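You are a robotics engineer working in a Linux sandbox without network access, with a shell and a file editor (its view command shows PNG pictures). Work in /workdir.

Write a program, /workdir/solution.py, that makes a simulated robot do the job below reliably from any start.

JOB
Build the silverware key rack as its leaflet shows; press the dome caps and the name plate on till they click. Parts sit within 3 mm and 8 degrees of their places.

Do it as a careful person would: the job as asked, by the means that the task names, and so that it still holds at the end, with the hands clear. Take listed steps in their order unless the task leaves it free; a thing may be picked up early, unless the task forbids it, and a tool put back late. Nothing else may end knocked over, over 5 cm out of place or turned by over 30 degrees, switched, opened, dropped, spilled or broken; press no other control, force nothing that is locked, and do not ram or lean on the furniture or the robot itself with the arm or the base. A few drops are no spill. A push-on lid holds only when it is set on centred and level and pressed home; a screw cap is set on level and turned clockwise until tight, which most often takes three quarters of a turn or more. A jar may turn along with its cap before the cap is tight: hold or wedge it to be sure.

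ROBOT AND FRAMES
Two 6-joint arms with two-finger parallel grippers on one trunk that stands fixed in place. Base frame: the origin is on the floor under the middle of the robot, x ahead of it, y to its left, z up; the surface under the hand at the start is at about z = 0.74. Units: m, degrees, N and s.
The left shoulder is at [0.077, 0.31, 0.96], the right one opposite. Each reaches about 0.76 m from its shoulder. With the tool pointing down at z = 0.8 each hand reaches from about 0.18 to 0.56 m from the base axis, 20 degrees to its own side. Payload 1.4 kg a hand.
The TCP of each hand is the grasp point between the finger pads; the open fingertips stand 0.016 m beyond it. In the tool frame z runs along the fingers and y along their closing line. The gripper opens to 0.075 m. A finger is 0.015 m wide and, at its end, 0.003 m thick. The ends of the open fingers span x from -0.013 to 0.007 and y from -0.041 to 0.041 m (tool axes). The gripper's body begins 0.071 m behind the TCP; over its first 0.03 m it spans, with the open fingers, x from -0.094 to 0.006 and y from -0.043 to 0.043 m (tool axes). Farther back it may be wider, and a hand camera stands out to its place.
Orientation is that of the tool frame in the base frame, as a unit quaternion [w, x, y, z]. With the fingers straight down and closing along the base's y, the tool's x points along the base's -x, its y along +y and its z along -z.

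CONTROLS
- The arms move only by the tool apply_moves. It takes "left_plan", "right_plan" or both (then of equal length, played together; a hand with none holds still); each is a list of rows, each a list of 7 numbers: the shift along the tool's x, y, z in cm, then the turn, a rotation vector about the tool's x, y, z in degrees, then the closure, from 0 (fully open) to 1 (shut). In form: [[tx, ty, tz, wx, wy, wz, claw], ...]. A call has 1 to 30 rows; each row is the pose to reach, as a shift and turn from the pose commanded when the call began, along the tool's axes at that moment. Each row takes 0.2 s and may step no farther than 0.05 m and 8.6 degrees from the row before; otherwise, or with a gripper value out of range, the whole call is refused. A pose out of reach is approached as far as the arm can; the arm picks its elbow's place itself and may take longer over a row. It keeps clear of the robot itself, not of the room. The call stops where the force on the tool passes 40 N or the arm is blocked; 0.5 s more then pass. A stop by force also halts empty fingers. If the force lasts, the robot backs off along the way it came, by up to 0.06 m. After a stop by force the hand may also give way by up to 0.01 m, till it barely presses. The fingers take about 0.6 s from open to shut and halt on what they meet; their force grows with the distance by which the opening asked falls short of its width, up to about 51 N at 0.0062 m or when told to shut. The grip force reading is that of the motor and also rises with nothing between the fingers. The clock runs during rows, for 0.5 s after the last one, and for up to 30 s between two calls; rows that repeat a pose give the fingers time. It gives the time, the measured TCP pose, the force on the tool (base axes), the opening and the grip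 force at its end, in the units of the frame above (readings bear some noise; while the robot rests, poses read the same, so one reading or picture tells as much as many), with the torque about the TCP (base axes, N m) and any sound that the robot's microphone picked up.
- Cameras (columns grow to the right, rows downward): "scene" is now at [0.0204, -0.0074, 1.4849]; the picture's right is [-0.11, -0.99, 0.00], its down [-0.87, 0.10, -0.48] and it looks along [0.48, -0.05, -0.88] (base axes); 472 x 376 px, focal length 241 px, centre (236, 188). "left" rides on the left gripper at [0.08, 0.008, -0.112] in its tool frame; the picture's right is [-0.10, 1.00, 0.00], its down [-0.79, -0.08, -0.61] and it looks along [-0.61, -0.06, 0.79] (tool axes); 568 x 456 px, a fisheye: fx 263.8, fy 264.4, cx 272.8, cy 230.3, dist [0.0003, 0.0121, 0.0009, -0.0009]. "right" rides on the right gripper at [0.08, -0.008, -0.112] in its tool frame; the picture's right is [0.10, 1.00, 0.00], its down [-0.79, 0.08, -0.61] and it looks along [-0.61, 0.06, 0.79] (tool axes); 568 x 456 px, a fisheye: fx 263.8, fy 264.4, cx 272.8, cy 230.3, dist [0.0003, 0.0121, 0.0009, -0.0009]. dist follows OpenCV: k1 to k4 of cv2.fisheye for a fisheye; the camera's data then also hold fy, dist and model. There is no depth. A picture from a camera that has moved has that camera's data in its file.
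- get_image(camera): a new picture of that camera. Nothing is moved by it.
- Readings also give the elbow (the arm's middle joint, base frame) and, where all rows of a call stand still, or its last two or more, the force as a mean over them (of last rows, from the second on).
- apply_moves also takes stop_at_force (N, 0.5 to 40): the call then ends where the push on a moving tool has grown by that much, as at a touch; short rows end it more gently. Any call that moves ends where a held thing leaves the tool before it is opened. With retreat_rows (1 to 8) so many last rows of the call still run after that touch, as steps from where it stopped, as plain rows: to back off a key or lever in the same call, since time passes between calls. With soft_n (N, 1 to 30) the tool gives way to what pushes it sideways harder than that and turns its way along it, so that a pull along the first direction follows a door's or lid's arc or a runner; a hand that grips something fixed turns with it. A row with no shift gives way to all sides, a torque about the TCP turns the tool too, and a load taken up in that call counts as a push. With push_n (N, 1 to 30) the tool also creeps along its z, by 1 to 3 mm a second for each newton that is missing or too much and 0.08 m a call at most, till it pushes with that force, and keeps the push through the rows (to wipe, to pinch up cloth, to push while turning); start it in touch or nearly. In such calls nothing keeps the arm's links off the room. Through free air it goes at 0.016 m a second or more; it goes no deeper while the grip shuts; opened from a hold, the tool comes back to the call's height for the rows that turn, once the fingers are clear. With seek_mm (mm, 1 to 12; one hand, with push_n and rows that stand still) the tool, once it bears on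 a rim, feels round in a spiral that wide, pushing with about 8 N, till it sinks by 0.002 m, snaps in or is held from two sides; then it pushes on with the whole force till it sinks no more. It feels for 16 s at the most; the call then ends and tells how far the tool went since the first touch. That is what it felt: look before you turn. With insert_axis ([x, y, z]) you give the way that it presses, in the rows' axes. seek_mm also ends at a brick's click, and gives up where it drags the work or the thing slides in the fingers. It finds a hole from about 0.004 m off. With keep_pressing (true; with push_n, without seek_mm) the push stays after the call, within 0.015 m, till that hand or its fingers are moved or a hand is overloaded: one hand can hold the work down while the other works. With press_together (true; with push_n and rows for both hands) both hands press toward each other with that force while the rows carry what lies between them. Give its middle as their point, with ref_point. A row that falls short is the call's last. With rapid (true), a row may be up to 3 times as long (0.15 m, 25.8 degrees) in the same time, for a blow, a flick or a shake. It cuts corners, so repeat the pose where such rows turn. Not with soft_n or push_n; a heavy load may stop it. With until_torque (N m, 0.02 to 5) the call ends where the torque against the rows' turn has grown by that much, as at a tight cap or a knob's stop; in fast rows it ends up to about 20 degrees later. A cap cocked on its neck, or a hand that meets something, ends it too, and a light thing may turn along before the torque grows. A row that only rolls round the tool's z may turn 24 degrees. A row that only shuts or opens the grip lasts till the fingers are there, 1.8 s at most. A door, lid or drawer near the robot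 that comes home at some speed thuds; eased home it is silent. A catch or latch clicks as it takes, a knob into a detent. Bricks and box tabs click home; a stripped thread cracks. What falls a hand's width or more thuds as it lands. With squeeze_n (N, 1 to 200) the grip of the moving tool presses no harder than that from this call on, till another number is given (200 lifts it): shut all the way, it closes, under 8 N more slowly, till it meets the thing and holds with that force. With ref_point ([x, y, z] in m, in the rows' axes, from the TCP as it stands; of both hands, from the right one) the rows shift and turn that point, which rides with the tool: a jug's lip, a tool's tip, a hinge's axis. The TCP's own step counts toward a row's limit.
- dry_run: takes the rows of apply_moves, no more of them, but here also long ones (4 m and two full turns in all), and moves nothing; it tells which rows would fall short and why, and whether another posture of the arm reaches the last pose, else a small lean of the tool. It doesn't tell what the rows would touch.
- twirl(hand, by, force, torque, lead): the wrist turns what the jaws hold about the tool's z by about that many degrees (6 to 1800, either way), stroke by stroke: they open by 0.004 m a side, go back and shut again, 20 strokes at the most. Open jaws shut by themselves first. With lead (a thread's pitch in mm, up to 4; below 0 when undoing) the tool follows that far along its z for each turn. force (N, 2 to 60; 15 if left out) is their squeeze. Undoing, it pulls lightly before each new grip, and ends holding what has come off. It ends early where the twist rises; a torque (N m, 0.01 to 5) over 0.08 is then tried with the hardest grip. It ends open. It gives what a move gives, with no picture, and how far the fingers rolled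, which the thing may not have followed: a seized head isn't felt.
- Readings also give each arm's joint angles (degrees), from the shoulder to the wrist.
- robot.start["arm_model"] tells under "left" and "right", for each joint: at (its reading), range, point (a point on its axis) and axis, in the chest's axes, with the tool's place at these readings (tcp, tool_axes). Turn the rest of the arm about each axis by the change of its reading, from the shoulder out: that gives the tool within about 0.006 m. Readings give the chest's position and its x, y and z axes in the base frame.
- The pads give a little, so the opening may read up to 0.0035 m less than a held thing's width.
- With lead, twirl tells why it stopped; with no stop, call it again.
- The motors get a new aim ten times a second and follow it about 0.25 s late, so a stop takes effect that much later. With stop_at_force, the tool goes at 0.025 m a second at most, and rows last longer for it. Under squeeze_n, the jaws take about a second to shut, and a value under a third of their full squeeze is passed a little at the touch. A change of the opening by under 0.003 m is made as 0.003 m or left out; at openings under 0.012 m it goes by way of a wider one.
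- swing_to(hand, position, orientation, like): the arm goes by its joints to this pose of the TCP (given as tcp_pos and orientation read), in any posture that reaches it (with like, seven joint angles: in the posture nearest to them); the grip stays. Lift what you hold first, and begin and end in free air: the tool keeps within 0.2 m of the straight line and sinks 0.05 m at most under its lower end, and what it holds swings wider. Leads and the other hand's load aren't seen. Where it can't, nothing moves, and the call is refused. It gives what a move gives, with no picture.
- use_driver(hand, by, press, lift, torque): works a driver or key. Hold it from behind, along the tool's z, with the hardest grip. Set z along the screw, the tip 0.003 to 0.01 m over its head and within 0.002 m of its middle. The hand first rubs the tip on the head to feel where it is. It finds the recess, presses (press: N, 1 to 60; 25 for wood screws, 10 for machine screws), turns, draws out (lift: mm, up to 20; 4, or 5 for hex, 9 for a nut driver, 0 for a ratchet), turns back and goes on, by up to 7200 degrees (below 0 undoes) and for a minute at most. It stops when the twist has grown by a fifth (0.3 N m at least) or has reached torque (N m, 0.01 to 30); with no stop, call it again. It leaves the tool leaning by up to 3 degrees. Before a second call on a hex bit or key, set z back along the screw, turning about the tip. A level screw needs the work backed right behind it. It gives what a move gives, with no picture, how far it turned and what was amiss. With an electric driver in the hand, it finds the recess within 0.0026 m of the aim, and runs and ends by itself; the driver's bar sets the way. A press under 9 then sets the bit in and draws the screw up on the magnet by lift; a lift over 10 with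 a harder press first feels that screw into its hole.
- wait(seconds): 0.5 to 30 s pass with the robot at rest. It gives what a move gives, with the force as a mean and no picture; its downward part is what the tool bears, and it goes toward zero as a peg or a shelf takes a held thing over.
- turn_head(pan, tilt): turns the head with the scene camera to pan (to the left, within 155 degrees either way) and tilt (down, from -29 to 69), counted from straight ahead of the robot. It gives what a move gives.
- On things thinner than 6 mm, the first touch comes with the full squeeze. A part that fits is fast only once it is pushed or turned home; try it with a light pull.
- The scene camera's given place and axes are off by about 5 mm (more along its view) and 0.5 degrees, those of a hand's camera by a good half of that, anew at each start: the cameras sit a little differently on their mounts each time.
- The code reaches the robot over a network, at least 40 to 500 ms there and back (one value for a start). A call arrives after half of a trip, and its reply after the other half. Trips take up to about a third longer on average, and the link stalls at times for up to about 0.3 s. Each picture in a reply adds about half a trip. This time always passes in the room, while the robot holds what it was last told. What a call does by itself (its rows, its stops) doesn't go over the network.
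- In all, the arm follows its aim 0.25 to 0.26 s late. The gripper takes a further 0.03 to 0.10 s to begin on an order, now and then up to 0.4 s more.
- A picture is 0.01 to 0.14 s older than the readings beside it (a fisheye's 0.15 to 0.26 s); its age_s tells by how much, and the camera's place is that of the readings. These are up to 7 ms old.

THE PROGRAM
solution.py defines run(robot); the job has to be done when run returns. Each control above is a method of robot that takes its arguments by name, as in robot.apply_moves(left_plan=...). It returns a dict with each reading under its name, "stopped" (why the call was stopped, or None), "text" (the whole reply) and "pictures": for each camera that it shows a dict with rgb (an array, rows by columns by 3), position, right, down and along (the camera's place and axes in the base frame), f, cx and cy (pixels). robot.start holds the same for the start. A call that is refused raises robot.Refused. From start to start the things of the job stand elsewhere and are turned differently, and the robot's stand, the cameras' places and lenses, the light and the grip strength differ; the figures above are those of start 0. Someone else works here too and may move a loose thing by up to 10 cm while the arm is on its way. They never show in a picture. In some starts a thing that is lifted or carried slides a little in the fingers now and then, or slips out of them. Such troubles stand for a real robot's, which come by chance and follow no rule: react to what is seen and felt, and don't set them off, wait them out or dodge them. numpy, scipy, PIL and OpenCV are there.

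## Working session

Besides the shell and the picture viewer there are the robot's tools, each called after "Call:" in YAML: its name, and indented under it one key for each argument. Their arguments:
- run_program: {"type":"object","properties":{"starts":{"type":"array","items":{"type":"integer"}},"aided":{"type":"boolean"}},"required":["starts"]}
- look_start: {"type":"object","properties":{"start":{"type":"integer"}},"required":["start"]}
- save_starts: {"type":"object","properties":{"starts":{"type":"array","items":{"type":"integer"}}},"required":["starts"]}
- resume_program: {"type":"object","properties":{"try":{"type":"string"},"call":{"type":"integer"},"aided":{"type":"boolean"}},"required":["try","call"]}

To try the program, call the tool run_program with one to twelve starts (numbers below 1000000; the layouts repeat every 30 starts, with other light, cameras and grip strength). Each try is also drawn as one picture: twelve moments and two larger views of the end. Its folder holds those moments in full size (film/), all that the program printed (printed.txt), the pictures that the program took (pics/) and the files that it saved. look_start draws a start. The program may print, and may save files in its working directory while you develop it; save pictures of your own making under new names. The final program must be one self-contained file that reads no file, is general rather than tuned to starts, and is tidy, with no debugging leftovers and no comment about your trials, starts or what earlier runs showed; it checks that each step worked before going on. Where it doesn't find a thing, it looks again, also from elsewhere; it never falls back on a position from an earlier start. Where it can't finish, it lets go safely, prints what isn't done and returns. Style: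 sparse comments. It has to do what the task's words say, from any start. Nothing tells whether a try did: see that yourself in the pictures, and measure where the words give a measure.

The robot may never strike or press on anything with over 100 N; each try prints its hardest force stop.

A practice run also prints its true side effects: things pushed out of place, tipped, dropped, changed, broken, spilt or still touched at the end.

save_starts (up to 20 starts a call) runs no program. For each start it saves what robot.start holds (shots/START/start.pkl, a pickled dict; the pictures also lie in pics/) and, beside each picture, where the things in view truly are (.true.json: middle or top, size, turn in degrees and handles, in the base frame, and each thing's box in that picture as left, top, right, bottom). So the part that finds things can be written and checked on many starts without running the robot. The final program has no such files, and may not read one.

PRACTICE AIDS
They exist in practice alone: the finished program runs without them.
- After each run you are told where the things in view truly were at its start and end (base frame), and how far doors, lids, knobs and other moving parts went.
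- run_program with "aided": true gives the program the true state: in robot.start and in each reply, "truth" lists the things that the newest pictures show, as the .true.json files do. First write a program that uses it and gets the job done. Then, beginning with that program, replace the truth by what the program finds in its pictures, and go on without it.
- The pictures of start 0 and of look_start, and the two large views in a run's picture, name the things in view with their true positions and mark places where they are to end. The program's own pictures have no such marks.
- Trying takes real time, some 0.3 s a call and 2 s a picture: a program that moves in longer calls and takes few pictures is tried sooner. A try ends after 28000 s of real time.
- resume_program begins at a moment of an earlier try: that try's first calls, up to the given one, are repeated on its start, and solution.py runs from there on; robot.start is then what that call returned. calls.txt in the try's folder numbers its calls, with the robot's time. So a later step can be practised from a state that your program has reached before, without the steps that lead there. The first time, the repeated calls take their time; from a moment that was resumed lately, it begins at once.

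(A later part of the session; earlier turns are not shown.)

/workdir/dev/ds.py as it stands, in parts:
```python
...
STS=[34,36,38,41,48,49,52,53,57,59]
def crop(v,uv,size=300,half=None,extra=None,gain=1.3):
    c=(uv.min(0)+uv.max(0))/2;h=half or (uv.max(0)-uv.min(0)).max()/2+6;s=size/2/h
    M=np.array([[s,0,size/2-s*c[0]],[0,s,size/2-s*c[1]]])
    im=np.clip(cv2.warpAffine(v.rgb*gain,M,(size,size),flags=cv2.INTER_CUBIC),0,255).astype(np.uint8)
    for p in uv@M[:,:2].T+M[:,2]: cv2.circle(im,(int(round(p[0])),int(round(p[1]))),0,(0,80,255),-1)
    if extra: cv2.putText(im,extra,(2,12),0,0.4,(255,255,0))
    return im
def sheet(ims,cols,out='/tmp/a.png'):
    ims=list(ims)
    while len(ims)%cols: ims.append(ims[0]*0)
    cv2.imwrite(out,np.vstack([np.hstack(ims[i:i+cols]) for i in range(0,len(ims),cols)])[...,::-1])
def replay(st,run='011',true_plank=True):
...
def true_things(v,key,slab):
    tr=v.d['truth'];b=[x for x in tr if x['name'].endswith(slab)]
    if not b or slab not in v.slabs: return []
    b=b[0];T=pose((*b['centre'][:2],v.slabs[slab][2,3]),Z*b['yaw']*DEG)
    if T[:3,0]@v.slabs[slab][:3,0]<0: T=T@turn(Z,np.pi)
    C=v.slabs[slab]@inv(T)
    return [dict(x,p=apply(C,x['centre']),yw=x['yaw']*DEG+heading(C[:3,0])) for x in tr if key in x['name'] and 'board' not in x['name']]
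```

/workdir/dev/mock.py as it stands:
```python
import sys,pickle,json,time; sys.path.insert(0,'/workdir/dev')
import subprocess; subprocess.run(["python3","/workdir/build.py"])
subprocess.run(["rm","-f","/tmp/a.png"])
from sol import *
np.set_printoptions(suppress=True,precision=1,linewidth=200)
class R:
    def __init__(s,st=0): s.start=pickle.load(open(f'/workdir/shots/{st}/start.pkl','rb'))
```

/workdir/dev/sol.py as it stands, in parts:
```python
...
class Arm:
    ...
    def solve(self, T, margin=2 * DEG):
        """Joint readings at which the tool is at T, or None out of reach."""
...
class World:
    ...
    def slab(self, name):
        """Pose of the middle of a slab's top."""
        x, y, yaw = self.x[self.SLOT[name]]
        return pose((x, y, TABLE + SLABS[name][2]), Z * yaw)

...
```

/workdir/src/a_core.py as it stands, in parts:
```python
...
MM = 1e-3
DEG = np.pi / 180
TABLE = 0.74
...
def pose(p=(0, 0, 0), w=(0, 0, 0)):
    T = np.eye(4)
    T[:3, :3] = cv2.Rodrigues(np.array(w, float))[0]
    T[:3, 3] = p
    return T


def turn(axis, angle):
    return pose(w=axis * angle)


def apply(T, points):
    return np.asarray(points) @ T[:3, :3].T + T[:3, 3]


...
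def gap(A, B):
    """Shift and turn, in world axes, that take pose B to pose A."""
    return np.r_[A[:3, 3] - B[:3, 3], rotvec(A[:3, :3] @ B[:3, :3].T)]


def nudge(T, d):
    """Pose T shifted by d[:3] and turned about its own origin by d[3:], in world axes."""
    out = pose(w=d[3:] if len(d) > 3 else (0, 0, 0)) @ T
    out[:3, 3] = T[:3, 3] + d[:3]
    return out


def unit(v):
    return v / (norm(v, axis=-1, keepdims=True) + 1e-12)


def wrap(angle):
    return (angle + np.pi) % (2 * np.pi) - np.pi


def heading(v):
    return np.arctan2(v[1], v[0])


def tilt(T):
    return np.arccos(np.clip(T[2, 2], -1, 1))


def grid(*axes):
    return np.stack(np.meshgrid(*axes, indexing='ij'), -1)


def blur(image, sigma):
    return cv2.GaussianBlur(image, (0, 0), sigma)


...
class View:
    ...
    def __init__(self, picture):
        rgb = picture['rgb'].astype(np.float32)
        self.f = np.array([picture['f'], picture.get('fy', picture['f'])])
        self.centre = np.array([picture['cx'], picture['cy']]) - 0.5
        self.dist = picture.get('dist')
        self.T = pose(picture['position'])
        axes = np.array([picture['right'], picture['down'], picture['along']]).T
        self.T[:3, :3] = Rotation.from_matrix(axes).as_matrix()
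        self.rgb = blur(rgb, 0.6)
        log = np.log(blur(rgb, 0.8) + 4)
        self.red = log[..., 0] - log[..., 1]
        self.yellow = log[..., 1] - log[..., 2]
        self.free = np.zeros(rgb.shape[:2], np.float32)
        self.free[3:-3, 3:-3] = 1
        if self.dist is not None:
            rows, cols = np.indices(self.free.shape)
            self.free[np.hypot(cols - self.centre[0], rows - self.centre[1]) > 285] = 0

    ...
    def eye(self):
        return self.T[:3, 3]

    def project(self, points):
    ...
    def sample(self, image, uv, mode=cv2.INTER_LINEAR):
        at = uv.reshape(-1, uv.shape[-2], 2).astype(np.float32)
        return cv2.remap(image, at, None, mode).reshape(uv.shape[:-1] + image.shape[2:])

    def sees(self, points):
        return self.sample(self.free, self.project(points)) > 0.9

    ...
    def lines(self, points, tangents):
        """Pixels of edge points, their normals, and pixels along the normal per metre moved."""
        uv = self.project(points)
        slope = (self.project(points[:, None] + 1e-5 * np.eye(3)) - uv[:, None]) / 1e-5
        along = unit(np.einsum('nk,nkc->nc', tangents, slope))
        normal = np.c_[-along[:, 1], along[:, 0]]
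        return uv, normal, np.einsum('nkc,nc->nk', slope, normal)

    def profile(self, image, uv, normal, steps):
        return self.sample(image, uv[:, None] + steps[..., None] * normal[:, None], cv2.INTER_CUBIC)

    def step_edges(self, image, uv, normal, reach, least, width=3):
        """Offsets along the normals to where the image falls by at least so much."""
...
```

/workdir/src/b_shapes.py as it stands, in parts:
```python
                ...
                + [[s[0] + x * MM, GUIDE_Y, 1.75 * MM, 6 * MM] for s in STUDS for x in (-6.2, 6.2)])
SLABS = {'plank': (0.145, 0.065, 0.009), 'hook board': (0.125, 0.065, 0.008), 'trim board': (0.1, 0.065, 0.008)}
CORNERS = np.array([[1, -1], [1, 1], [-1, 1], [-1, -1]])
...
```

View /tmp/a.png

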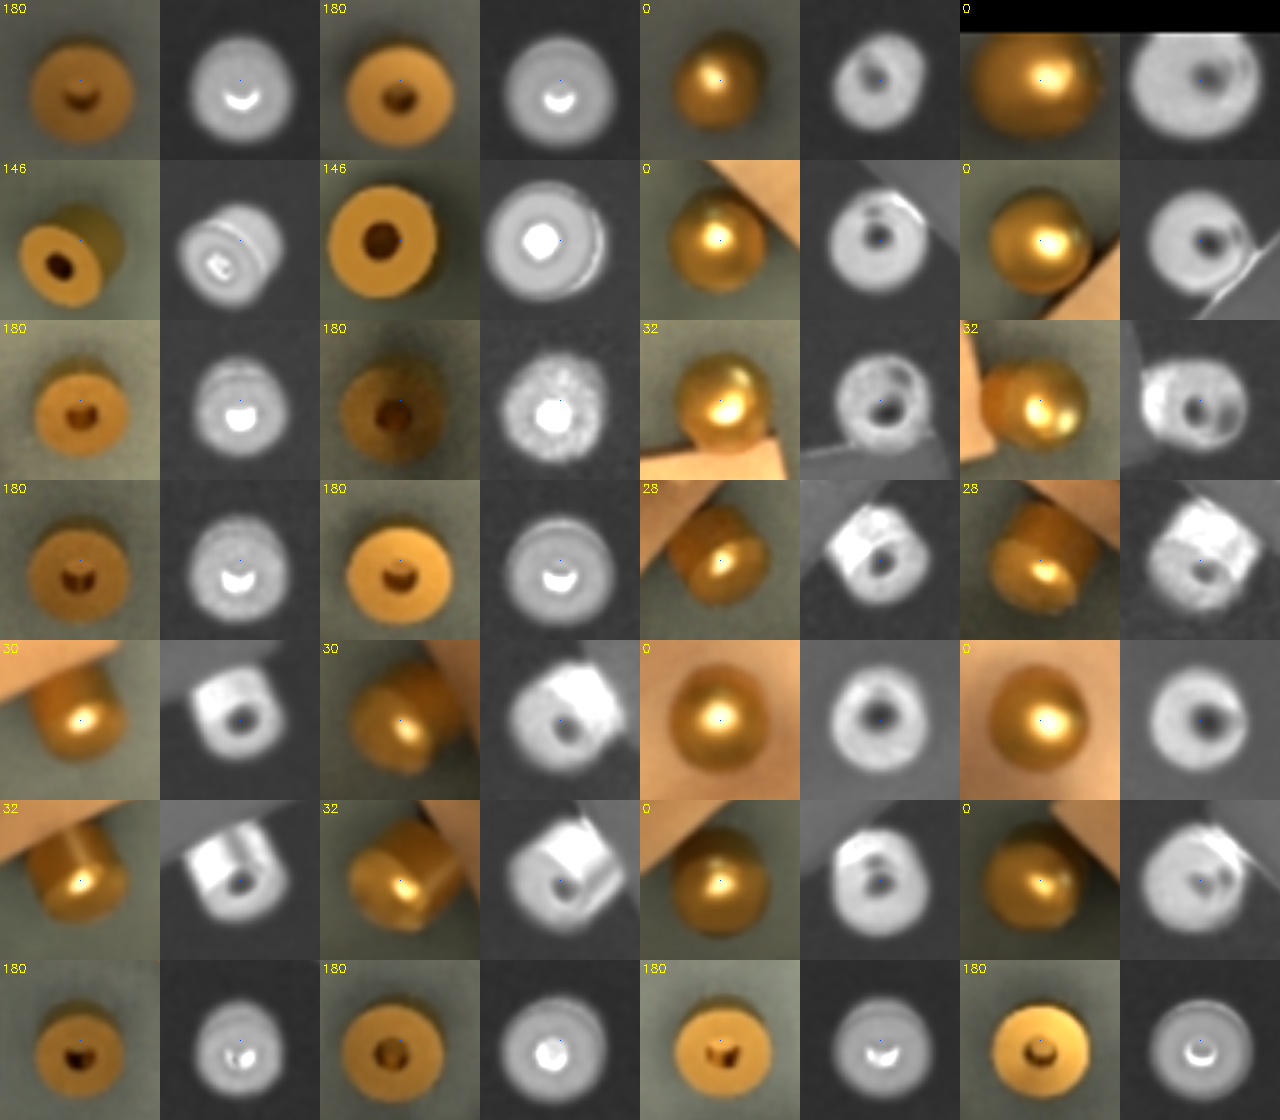

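```bash
cd /workdir && cat >> src/b_shapes.py <<'E'


def arc(a, b, start, stop, count, x=0, y=0):
    """Points and tangents, in the plane, of an ellipse's arc between two angles in degrees."""
    t = (start + (np.arange(count) + 0.5) / count * (stop - start)) * DEG
    return np.c_[x + a * np.cos(t), y + b * np.sin(t), 0 * t], unit(np.c_[-a * np.sin(t), b * np.cos(t), 0 * t])


def stroke(p, q, count):
    p, q = np.array([*p, 0]), np.array([*q, 0])
    return p + (np.arange(count)[:, None] + 0.5) / count * (q - p), np.tile(unit(q - p), (count, 1))


def join(pieces, scale=1):
    points, tangents = [np.vstack(part) for part in zip(*pieces)]
    return points * scale, tangents


class Hook:
    """Origin under the hole, y toward the tip of the head; the handle curls up and back over."""
    THICK = 2.3 * MM
    GRIP = np.array([0, -57, 33]) * MM
    HEAD = np.array([0, -8, 1]) * MM

    def __init__(self, name):
        self.name = name
        if name == 'spoon':
            flat = [arc(18.3, 27.1, -75, 255, 40, y=-0.75)]
        else:
            flat = [arc(13, 16.2, 180, 248, 6, y=-6.7), arc(13, 16.2, 292, 360, 6, y=-6.7),
                    stroke((13, -6), (13, 9), 4), stroke((-13, 9), (-13, -6), 4)]
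            for x in (-10.86, -3.62, 3.62, 10.86):
                flat += [stroke((x + 2.25, 10), (x + 1.5, 31), 5), stroke((x - 1.5, 31), (x - 2.25, 10), 5),
                         stroke((x + 1, 33.4), (x - 1, 33.4), 1)]
            flat += [stroke((x + 1, 8.7), (x - 1, 8.7), 1) for x in (-7.24, 0, 7.24)]
        flat += [arc(3.65, 3.65, 360, 0, 12), stroke((3.6, -48), (3.6, -29), 6), stroke((-3.6, -29), (-3.6, -48), 6)]
        self.flat, self.flat_tangents = join(flat, MM)
        bend = np.r_[np.linspace(0.1, 1, 12), np.ones(6)] * 134 * DEG
        self.along = np.c_[0 * bend, -np.cos(bend), np.sin(bend)]
        self.inward = np.c_[0 * bend, np.sin(bend), np.cos(bend)]
        straight = np.r_[np.zeros(12), np.linspace(1 / 6, 1, 6)] * 13.5
        self.curl = ([0, -47, 18.65] - 17.5 * self.inward + straight[:, None] * self.along) * MM
        self.half = np.interp(np.arange(18), [0, 5, 9, 13, 15, 17], [3.6, 5.2, 6.2, 6.8, 6.6, 4.8]) * MM
        self.body = np.vstack([self.edges(Z)[0], self.edges(-Z)[0]])

    def edges(self, eye):
        """Outline of the face that is turned to the eye."""
        pieces = [(self.flat + Z * self.THICK * (eye[2] > 0), self.flat_tangents)]
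        face = np.sign(((eye - self.curl) * self.inward).sum(1))[:, None]
        middle = self.curl + face * self.inward * self.THICK / 2
        pieces += [(middle + np.outer(side * self.half, X), self.along) for side in (1, -1)]
        pieces.append((middle[-1] + np.outer([-3, -1, 1, 3], X) * MM, np.tile(X, (4, 1))))
        return join(pieces)

    def rests(self):
        """Ways to lie: flat, tipped over a board's edge, on either side, or on its face."""
        return ([np.eye(4)] + [turn(axis, angle * DEG) for axis in (X, Y) for angle in (-18, 18)]
                + [turn(Y, side * 90 * DEG) for side in (1, -1)] + [turn(X, 150 * DEG)])


class Plate:
    """Origin in the middle of the underside, the lettering upright along y."""
    name = 'plate'
    THICK = 4 * MM

    def __init__(self):
        corners = CORNERS * [56, 11]
        outline = [stroke(p, q, n) for p, q, n in zip(corners, np.roll(corners, -1, 0), (7, 28, 7, 28))]
        self.flat, self.tangents = join(outline + [arc(2.5, 2.5, 360, 0, 8, x=x) for x in (-48, 48)], MM)
        self.body = np.vstack([self.flat, self.flat + Z * self.THICK])

    def edges(self, eye):
        return self.flat + Z * self.THICK, self.tangents

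    def rests(self):
        return [np.eye(4)]


class Cap:
    """Origin at the mouth of the bore, z toward the dome."""
    name = 'cap'
    RADIUS, SKIRT, DOME, BORE = 9 * MM, 10 * MM, 4 * MM, 3.3 * MM
    MIDDLE = 7 * MM * Z

    def __init__(self):
        rings = [(self.RADIUS, 0), (self.RADIUS, self.SKIRT), (6 * MM, 13 * MM), (MM, 14 * MM)]
        self.body = np.vstack([arc(r, r, 0, 360, 16)[0] + Z * z for r, z in rings])

    def edges(self, eye):
        """The silhouette."""
        sight = unit(eye - self.MIDDLE)
        across = unit(np.cross(sight, Z + 1e-6 * X))
        t = np.r_[np.arange(5, 180, 12), np.arange(187, 360, 12)] * DEG
        normal = np.outer(np.cos(t), across) + np.outer(np.sin(t), np.cross(sight, across))
        axes = np.array([self.RADIUS, self.RADIUS, self.DOME])
        dome = unit(normal * axes) * axes + self.SKIRT * Z
        points = np.where(normal[:, 2:] > 0, dome, unit(normal * [1, 1, 0]) * self.RADIUS)
        flanks = [(side * across * self.RADIUS + np.outer([0.25, 0.5, 0.75], Z) * self.SKIRT,
                   np.tile(np.cross(sight, side * across), (3, 1))) for side in (1, -1)]
        return join([(points, np.cross(sight, normal))] + flanks)


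FORK, SPOON, PLATE, CAP = Hook('fork'), Hook('spoon'), Plate(), Cap()
E
cat >> src/a_core.py <<'E'

    def any_edges(self, uv, normal, reach):
        """Offsets along the normals to the likeliest change of colour, and how clear it is (0 to 1)."""
        steps = np.arange(-reach - 1, reach + 1.01, 0.25)
        colour = self.profile(self.rgb, uv, normal, steps)
        change = norm(colour[:, 4:] - colour[:, :-4], axis=-1) / (colour[:, 2:-2].mean(-1) + 40)
        steps = steps[2:-2]
        peak = (change[:, 1:-1] >= change[:, 2:]) & (change[:, 1:-1] > change[:, :-2])
        rating = peak * np.sqrt(change[:, 1:-1]) * np.exp(-(steps[1:-1] / reach) ** 2)
        best = rating.argmax(1) + 1
        a, b, c = [change[np.arange(len(uv)), best + k] for k in (-1, 0, 1)]
        offset = steps[best] + 0.25 * np.clip(0.5 * (a - c) / np.minimum(a - 2 * b + c, -1e-9), -1, 1)
        ends = self.profile(self.rgb, uv + offset[:, None] * normal, normal[:, ::-1] * [1, -1], np.array([-0.5, 0.5]))
        askew = norm(ends[:, 1] - ends[:, 0], axis=-1) / (ends.mean((1, 2)) + 40)
        return offset, peak.any(1) * np.maximum(b ** 2 - 3 * askew ** 2, 0) / (b ** 2 + 0.05 ** 2)
E
cat > src/e_see.py <<'E'


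# ---------------------------------------------------------------- finding parts

class Part:
    def __init__(self, shape, T, score=0):
        self.shape, self.T, self.score = shape, T, score

    @property
    def body(self):
        return apply(self.T, self.shape.body)

    @property
    def middle(self):
        return apply(self.T, self.shape.body.mean(0))


def measure(shape, T, view, reach):
    """Looks for a part's outline: edge points, pixels per metre, offsets, clarity and share in view."""
    points, tangents = shape.edges(apply(inv(T), view.eye))
    points = apply(T, points)
    shown = view.sees(points)
    if shown.sum() < 6:
        return points[:0], points[:0], np.zeros(0), np.zeros(0), 0
    uv, normal, slope = view.lines(points[shown], tangents[shown] @ T[:3, :3].T)
    if shape is CAP:
        offset, clear = view.step_edges(np.minimum(view.yellow, view.brass), uv, normal, reach, 0.2, 2)
    else:
        offset, clear = view.any_edges(uv, normal, reach)
    return points[shown], slope, offset, clear, shown.mean()


def fit(shape, T, views, doubt, reaches=(5, 4, 3, 2, 2), floor=None):
    """Fits a part's outline to pictures, starting from pose T.

    `doubt` is how far it may be from there, in shift and turn about its middle, along world axes.
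    With `floor`, its lowest point rests on the heights that this function gives.
    """
    pivot = pose(shape.body.mean(0))
    start = now = T @ pivot
    information = np.diag(np.repeat(doubt, 6 // len(doubt)) ** -2.0)
    for reach in reaches:
        T = now @ inv(pivot)
        points, slope, offset, clear = [np.concatenate(part) for part in
                                        zip(*[measure(shape, T, view, reach)[:4] for view in views])]
        H = np.c_[slope, np.cross(points - now[:3, 3], slope)]
        fixed, pull = information.copy(), information @ gap(start, now)
        if floor:
            body = apply(T, shape.body)
            height = body[:, 2] - floor(body)
            row = np.r_[Z, np.cross(body[height.argmin()] - now[:3, 3], Z)]
            fixed += np.outer(row, row) / (0.7 * MM) ** 2
            pull -= row * height.min() / (0.7 * MM) ** 2
        step, scale = np.zeros(6), reach / 3
        for _ in range(3):
            weighted = H.T * clear / (1 + ((offset - H @ step) / scale) ** 2) / (1.5 * scale) ** 2
            step = np.linalg.solve(fixed + weighted @ H, pull + weighted @ offset)
        now = nudge(now, step)
    T = now @ inv(pivot)
    return Part(shape, T, rate(shape, T, views))


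def rate(shape, T, views):
    """How well a part's outline is borne out by the pictures, from 0 to 1."""
    looks = [measure(shape, T, view, 2)[2:] for view in views]
    hits = np.concatenate([clear * np.exp(-(offset / 1.2) ** 2) for offset, clear, _ in looks])
    return hits.sum() / (len(hits) + 5) * min(1, max(look[2] for look in looks) / 0.4)


def peaks(score, count, apart):
    """Indices of the highest separate values of a map."""
    score, out = score.copy(), []
    for _ in range(count):
        at = np.unravel_index(score.argmax(), score.shape)
        out.append(at)
        cv2.circle(score, (int(at[1]), int(at[0])), apart, -9, -1)
    return out


def outline_guesses(shape, view, centre, radius, floor, cache, count=4):
    """Slides the level edges of a part, lying each way, over the picture laid out on level planes."""
    cell, rise, margin = 2 * MM, 4 * MM, 36
    half = int(radius / cell)
    size = 2 * half + 1

    def response(level, direction):
        if level not in cache:
            span = np.arange(-2 * (half + margin), 2 * (half + margin) + 1) * cell / 2
            uv = view.project(grid(centre[0] + span, centre[1] + span, [TABLE + level * rise])[:, :, 0])
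            plane = blur(np.log(view.sample(view.rgb, uv) + 40), 0.6)
            gy, gx = [cv2.Sobel(plane, -1, *order, scale=1 / 8) for order in ((1, 0), (0, 1))]
            xx, xy, yy = (gx * gx).sum(-1), (gx * gy).sum(-1), (gy * gy).sum(-1)
            gain = view.sample(view.free, uv) / (xx + yy + 0.04 ** 2)
            cache[level] = [blur(a * gain, 1.2)[::2, ::2] for a in (yy - xx, -2 * xy)]
        if (level, direction) not in cache:
            angle = direction * np.pi / 6
            cache[level, direction] = np.float32(cache[level][0] * np.cos(angle) + cache[level][1] * np.sin(angle))
        return cache[level, direction]

    best, which, poses = np.full((size, size), -9, np.float32), np.zeros((size, size), int), []
    for rest in shape.rests():
        rest = rest @ pose(-shape.body.mean(0))
        rest[2, 3] += floor - apply(rest, shape.body)[:, 2].min()
        points, tangents = shape.edges(apply(inv(rest), Z * 2))
        points, tangents = apply(rest, points), tangents @ rest[:3, :3].T
        level = np.abs(tangents[:, 2]) < 0.55
        for yaw in np.arange(0, 360, 5) * DEG:
            spin = turn(Z, yaw)
            cells = np.round((apply(spin, points[level]) - TABLE * Z) / [cell, cell, rise]).astype(int)
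            directions = np.round((heading(tangents[level].T) + yaw) / np.pi * 12).astype(int) % 12
            score = np.zeros_like(best)
            for (i, j, k), direction in zip((cells + [margin, margin, 0]).tolist(), directions.tolist()):
                score += response(k, direction)[i:i + size, j:j + size]
            score /= level.sum() + 10
            which[score > best] = len(poses)
            best = np.maximum(best, score)
            poses.append(spin @ rest)
    return [pose((*(centre[:2] + (np.array(at) - half) * cell), 0)) @ poses[which[at]]
            for at in peaks(best, count, 10) if best[at] > 0.08]


def cap_guesses(view, centre, radius, floor, count=6):
    """Round brass spots of a cap's size."""
    span = np.arange(-radius - 0.02, radius + 0.02, MM)
    spots = grid(centre[0] + span, centre[1] + span, [floor + 7 * MM])[:, :, 0]
    uv = view.project(spots)
    brass = np.clip((view.sample(view.yellow, uv) - view.brass) / 0.25 + 1, 0, 1) * view.sample(view.free, uv)
    reach = norm(grid(*[np.arange(-16, 17)] * 2), axis=-1)
    inside, around = (reach > 4) & (reach < 8.5), (reach > 12.5) & (reach < 16)
    score = cv2.filter2D(brass, -1, np.float32(inside / inside.sum() - around / around.sum()))
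    return [spots[at] for at in peaks(score, count, 12) if score[at] > 0.45]


def bore_contrast(T, view):
    """How much darker a cap's bore is than the flat face around it; none if that face doesn't show."""
    if unit(apply(inv(T), view.eye))[2] > -0.3:
        return 0
    grey = view.rgb.mean(-1)
    bore, face = [view.sample(grey, view.project(apply(T, arc(r, r, 0, 360, 24)[0]))) for r in (2.2 * MM, 6 * MM)]
    low, high = np.percentile(face, [10, 90])
    return (low - np.percentile(bore, 25) - 0.5 * (high - low)) / (high + 5)


def fit_cap(middle, views, floor, tilts=(0, 180)):
    """Fits a cap near a point, trying it at these tilts."""
    found = []
    for angle in tilts:
        for yaw in np.arange(0, 360, 360 if angle % 180 == 0 else 60) * DEG:
            T = pose(middle, Z * yaw) @ turn(X, angle * DEG) @ pose(-CAP.MIDDLE)
            part = fit(CAP, T, views, (10 * MM, 0.02 if angle % 180 == 0 else 0.25), (5, 3, 2, 2), floor)
            shows = [bore_contrast(part.T, view) for view in views]
            part.rank = part.score + np.mean([np.clip(s - 0.08, -0.2, 0.2) if s else 0 for s in shows])
            part.rank -= 0.04 * (angle % 180 > 0)
            found.append(part)
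    return max(found, key=lambda part: part.rank)


def detect(world, view, shapes, centre, radius):
    """The parts of these shapes that a picture shows around a point."""
    found, cache = [], {}
    for shape in shapes:
        if shape is CAP:
            found += [fit_cap(middle, [view], world.support, (0, 30, 90, 180))
                      for middle in cap_guesses(view, centre, radius, TABLE + 4 * MM)]
            continue
        for T in outline_guesses(shape, view, centre, radius, TABLE + 4 * MM, cache):
            middle = apply(T, shape.body.mean(0))
            for lift in (4 * MM, -4 * MM) + ((16 * MM,) if shape is PLATE else ()):
                start = nudge(T, (view.eye - middle) * lift / (view.eye - middle)[2])
                found.append(fit(shape, start, [view], (6 * MM, 0.12), floor=None if lift > 0.01 else world.support))
    out = []
    for part in sorted(found, key=lambda part: -part.score):
        apart = (12 if part.shape is CAP else 25) * MM
        if part.score > 0.4 and all(norm(part.middle - other.middle) > apart for other in out):
            out.append(part)
    return out
E
python3 - <<'E'
s=open('/workdir/src/a_core.py').read()
s=s.replace("        self.free = np.zeros(","        green = self.red < np.percentile(self.red[rgb.mean(-1) > 40], 20)\n        self.brass = float(np.median(self.yellow[green & (rgb.mean(-1) > 40)])) + 0.8\n        self.free = np.zeros(")
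open('/workdir/src/a_core.py','w').write(s)
E
cat > dev/u7.py <<'E'
from ds import *
ims=[]
def err(p,t):
    if p.shape is CAP: return np.r_[(apply(p.T,CAP.MIDDLE)-t['p'])*1e3,tilt(p.T)/DEG-t.get('tilt',0)]
    c={'fork':[0,-.0165,.021],'spoon':[0,-.0195,.021],'plate':[0,0,.002]}[p.shape.name]
    return np.r_[(apply(p.T,c)-t['p'])*1e3,tilt(p.T)/DEG-t.get('tilt',0),wrap(heading(p.T[:3,0])-t['yw'])/DEG]
side=sys.argv[1]
for st in map(int,sys.argv[2:]) if sys.argv[2:] else STS:
    for i,(w,v) in enumerate(replay(st)):
        if v.arm.side!=side or v.d['tag']=='plank': continue
        b='hook board' if side=='left' else 'trim board'
        if b not in w.known: continue
        t0=time.time();F=detect(w,v,(FORK,SPOON) if side=='left' else (CAP,),w.slab(b)[:3,3],.2);dt=time.time()-t0
        T=true_things(v,'hook' if side=='left' else 'cap',b);o=[]
        for t in T:
            m=[p for p in F if norm(p.middle-t['p'])<(.03 if side=='left' else .01)]
            if not m:
                if v.sees(t['p']+np.array([[.02,0,0],[-.02,0,0],[0,.02,0],[0,-.02,0]])).all(): o.append(f"MISS {t['name'][:5]} t{t.get('tilt',0):.0f}")
                continue
            p=m[0];F.remove(p);e=err(p,t);bad=p.shape.name not in t['name'] or norm(e[:3])>4 or abs(e[3:]).max()>(8 if side=='left' else 20)
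            o.append(f'{p.score:.2f}'+(f" BAD {p.shape.name} t{t.get('tilt',0):.0f} {e}" if bad else ''))
            if bad: ims.append(crop(v,v.project(apply(p.T,p.shape.edges(apply(inv(p.T),v.eye))[0])),200,extra=f'{st} {i}'))
        print(st,i,*o,*[f'FALSE {p.shape.name} {p.score:.2f}' for p in F if T],f'({dt:.1f}s)')
if ims: sheet(ims[:32],8)
E
cd dev; python3 u7.py left 34 49 59
```

```text
34 0 MISS spoon t0 0.63 MISS fork  t0 MISS spoon t0 FALSE fork 0.71 FALSE fork 0.70 FALSE spoon 0.64 FALSE spoon 0.58 (2.0s)
34 1 0.57 MISS fork  t0 0.57 FALSE fork 0.87 FALSE fork 0.69 FALSE fork 0.60 (1.8s)
34 2 0.62 MISS fork  t0 FALSE fork 0.66 FALSE spoon 0.59 (1.9s)
34 3 0.59 0.60 MISS fork  t0 FALSE fork 0.88 FALSE fork 0.78 (2.0s)
34 4 0.55 0.64 0.56 FALSE fork 0.73 FALSE fork 0.65 FALSE fork 0.42 (1.9s)
34 5 MISS spoon t0 MISS fork  t12 0.55 FALSE fork 0.69 FALSE fork 0.65 FALSE spoon 0.59 (1.9s)
49 0 MISS spoon t0 0.70 MISS spoon t0 FALSE fork 0.70 FALSE fork 0.70 FALSE fork 0.68 (1.9s)
49 1 0.58 0.61 FALSE fork 0.92 FALSE fork 0.69 (1.9s)
49 2 0.62 0.45 BAD spoon t90 [-1.9  4.6  7.4 -2.5 96. ] 0.62 FALSE fork 0.75 FALSE fork 0.66 FALSE fork 0.64 (2.0s)
49 3 0.40 BAD fork t16 [ -3.7   5.6  -1.5 -14.3   6.4] 0.53 FALSE fork 0.68 FALSE fork 0.41 (1.7s)
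49 4 MISS fork  t16 FALSE fork 0.69 FALSE fork 0.44 (1.8s)
49 5 0.55 BAD spoon t0 [ 3.   2.   3.   4.8 -1. ] 0.66 BAD fork t16 [ 7.8 -4.8 -0.3 -6.7  2. ] MISS fork  t90 FALSE fork 0.62 (1.9s)
59 0 MISS spoon t0 0.65 MISS fork  t0 MISS spoon t12 FALSE fork 0.66 FALSE fork 0.65 FALSE fork 0.59 (2.0s)
59 1 0.40 BAD spoon t0 [-0.6  4.2  3.3 12.8  0.2] MISS fork  t18 MISS fork  t0 MISS spoon t12 FALSE fork 0.68 FALSE fork 0.68 FALSE spoon 0.62 FALSE spoon 0.61 (2.0s)
59 2 MISS spoon t0 MISS fork  t18 FALSE fork 0.68 FALSE fork 0.67 FALSE fork 0.65 FALSE spoon 0.61 (2.0s)
59 3 0.57 0.67 FALSE fork 0.58 (2.0s)
59 4 0.60 FALSE fork 0.74 FALSE spoon 0.66 FALSE fork 0.60 FALSE spoon 0.59 (1.9s)
59 5 0.54 MISS fork  t18 MISS fork  t0 0.59 FALSE fork 0.68 FALSE fork 0.68 FALSE fork 0.64 FALSE spoon 0.58 (1.8s)
```

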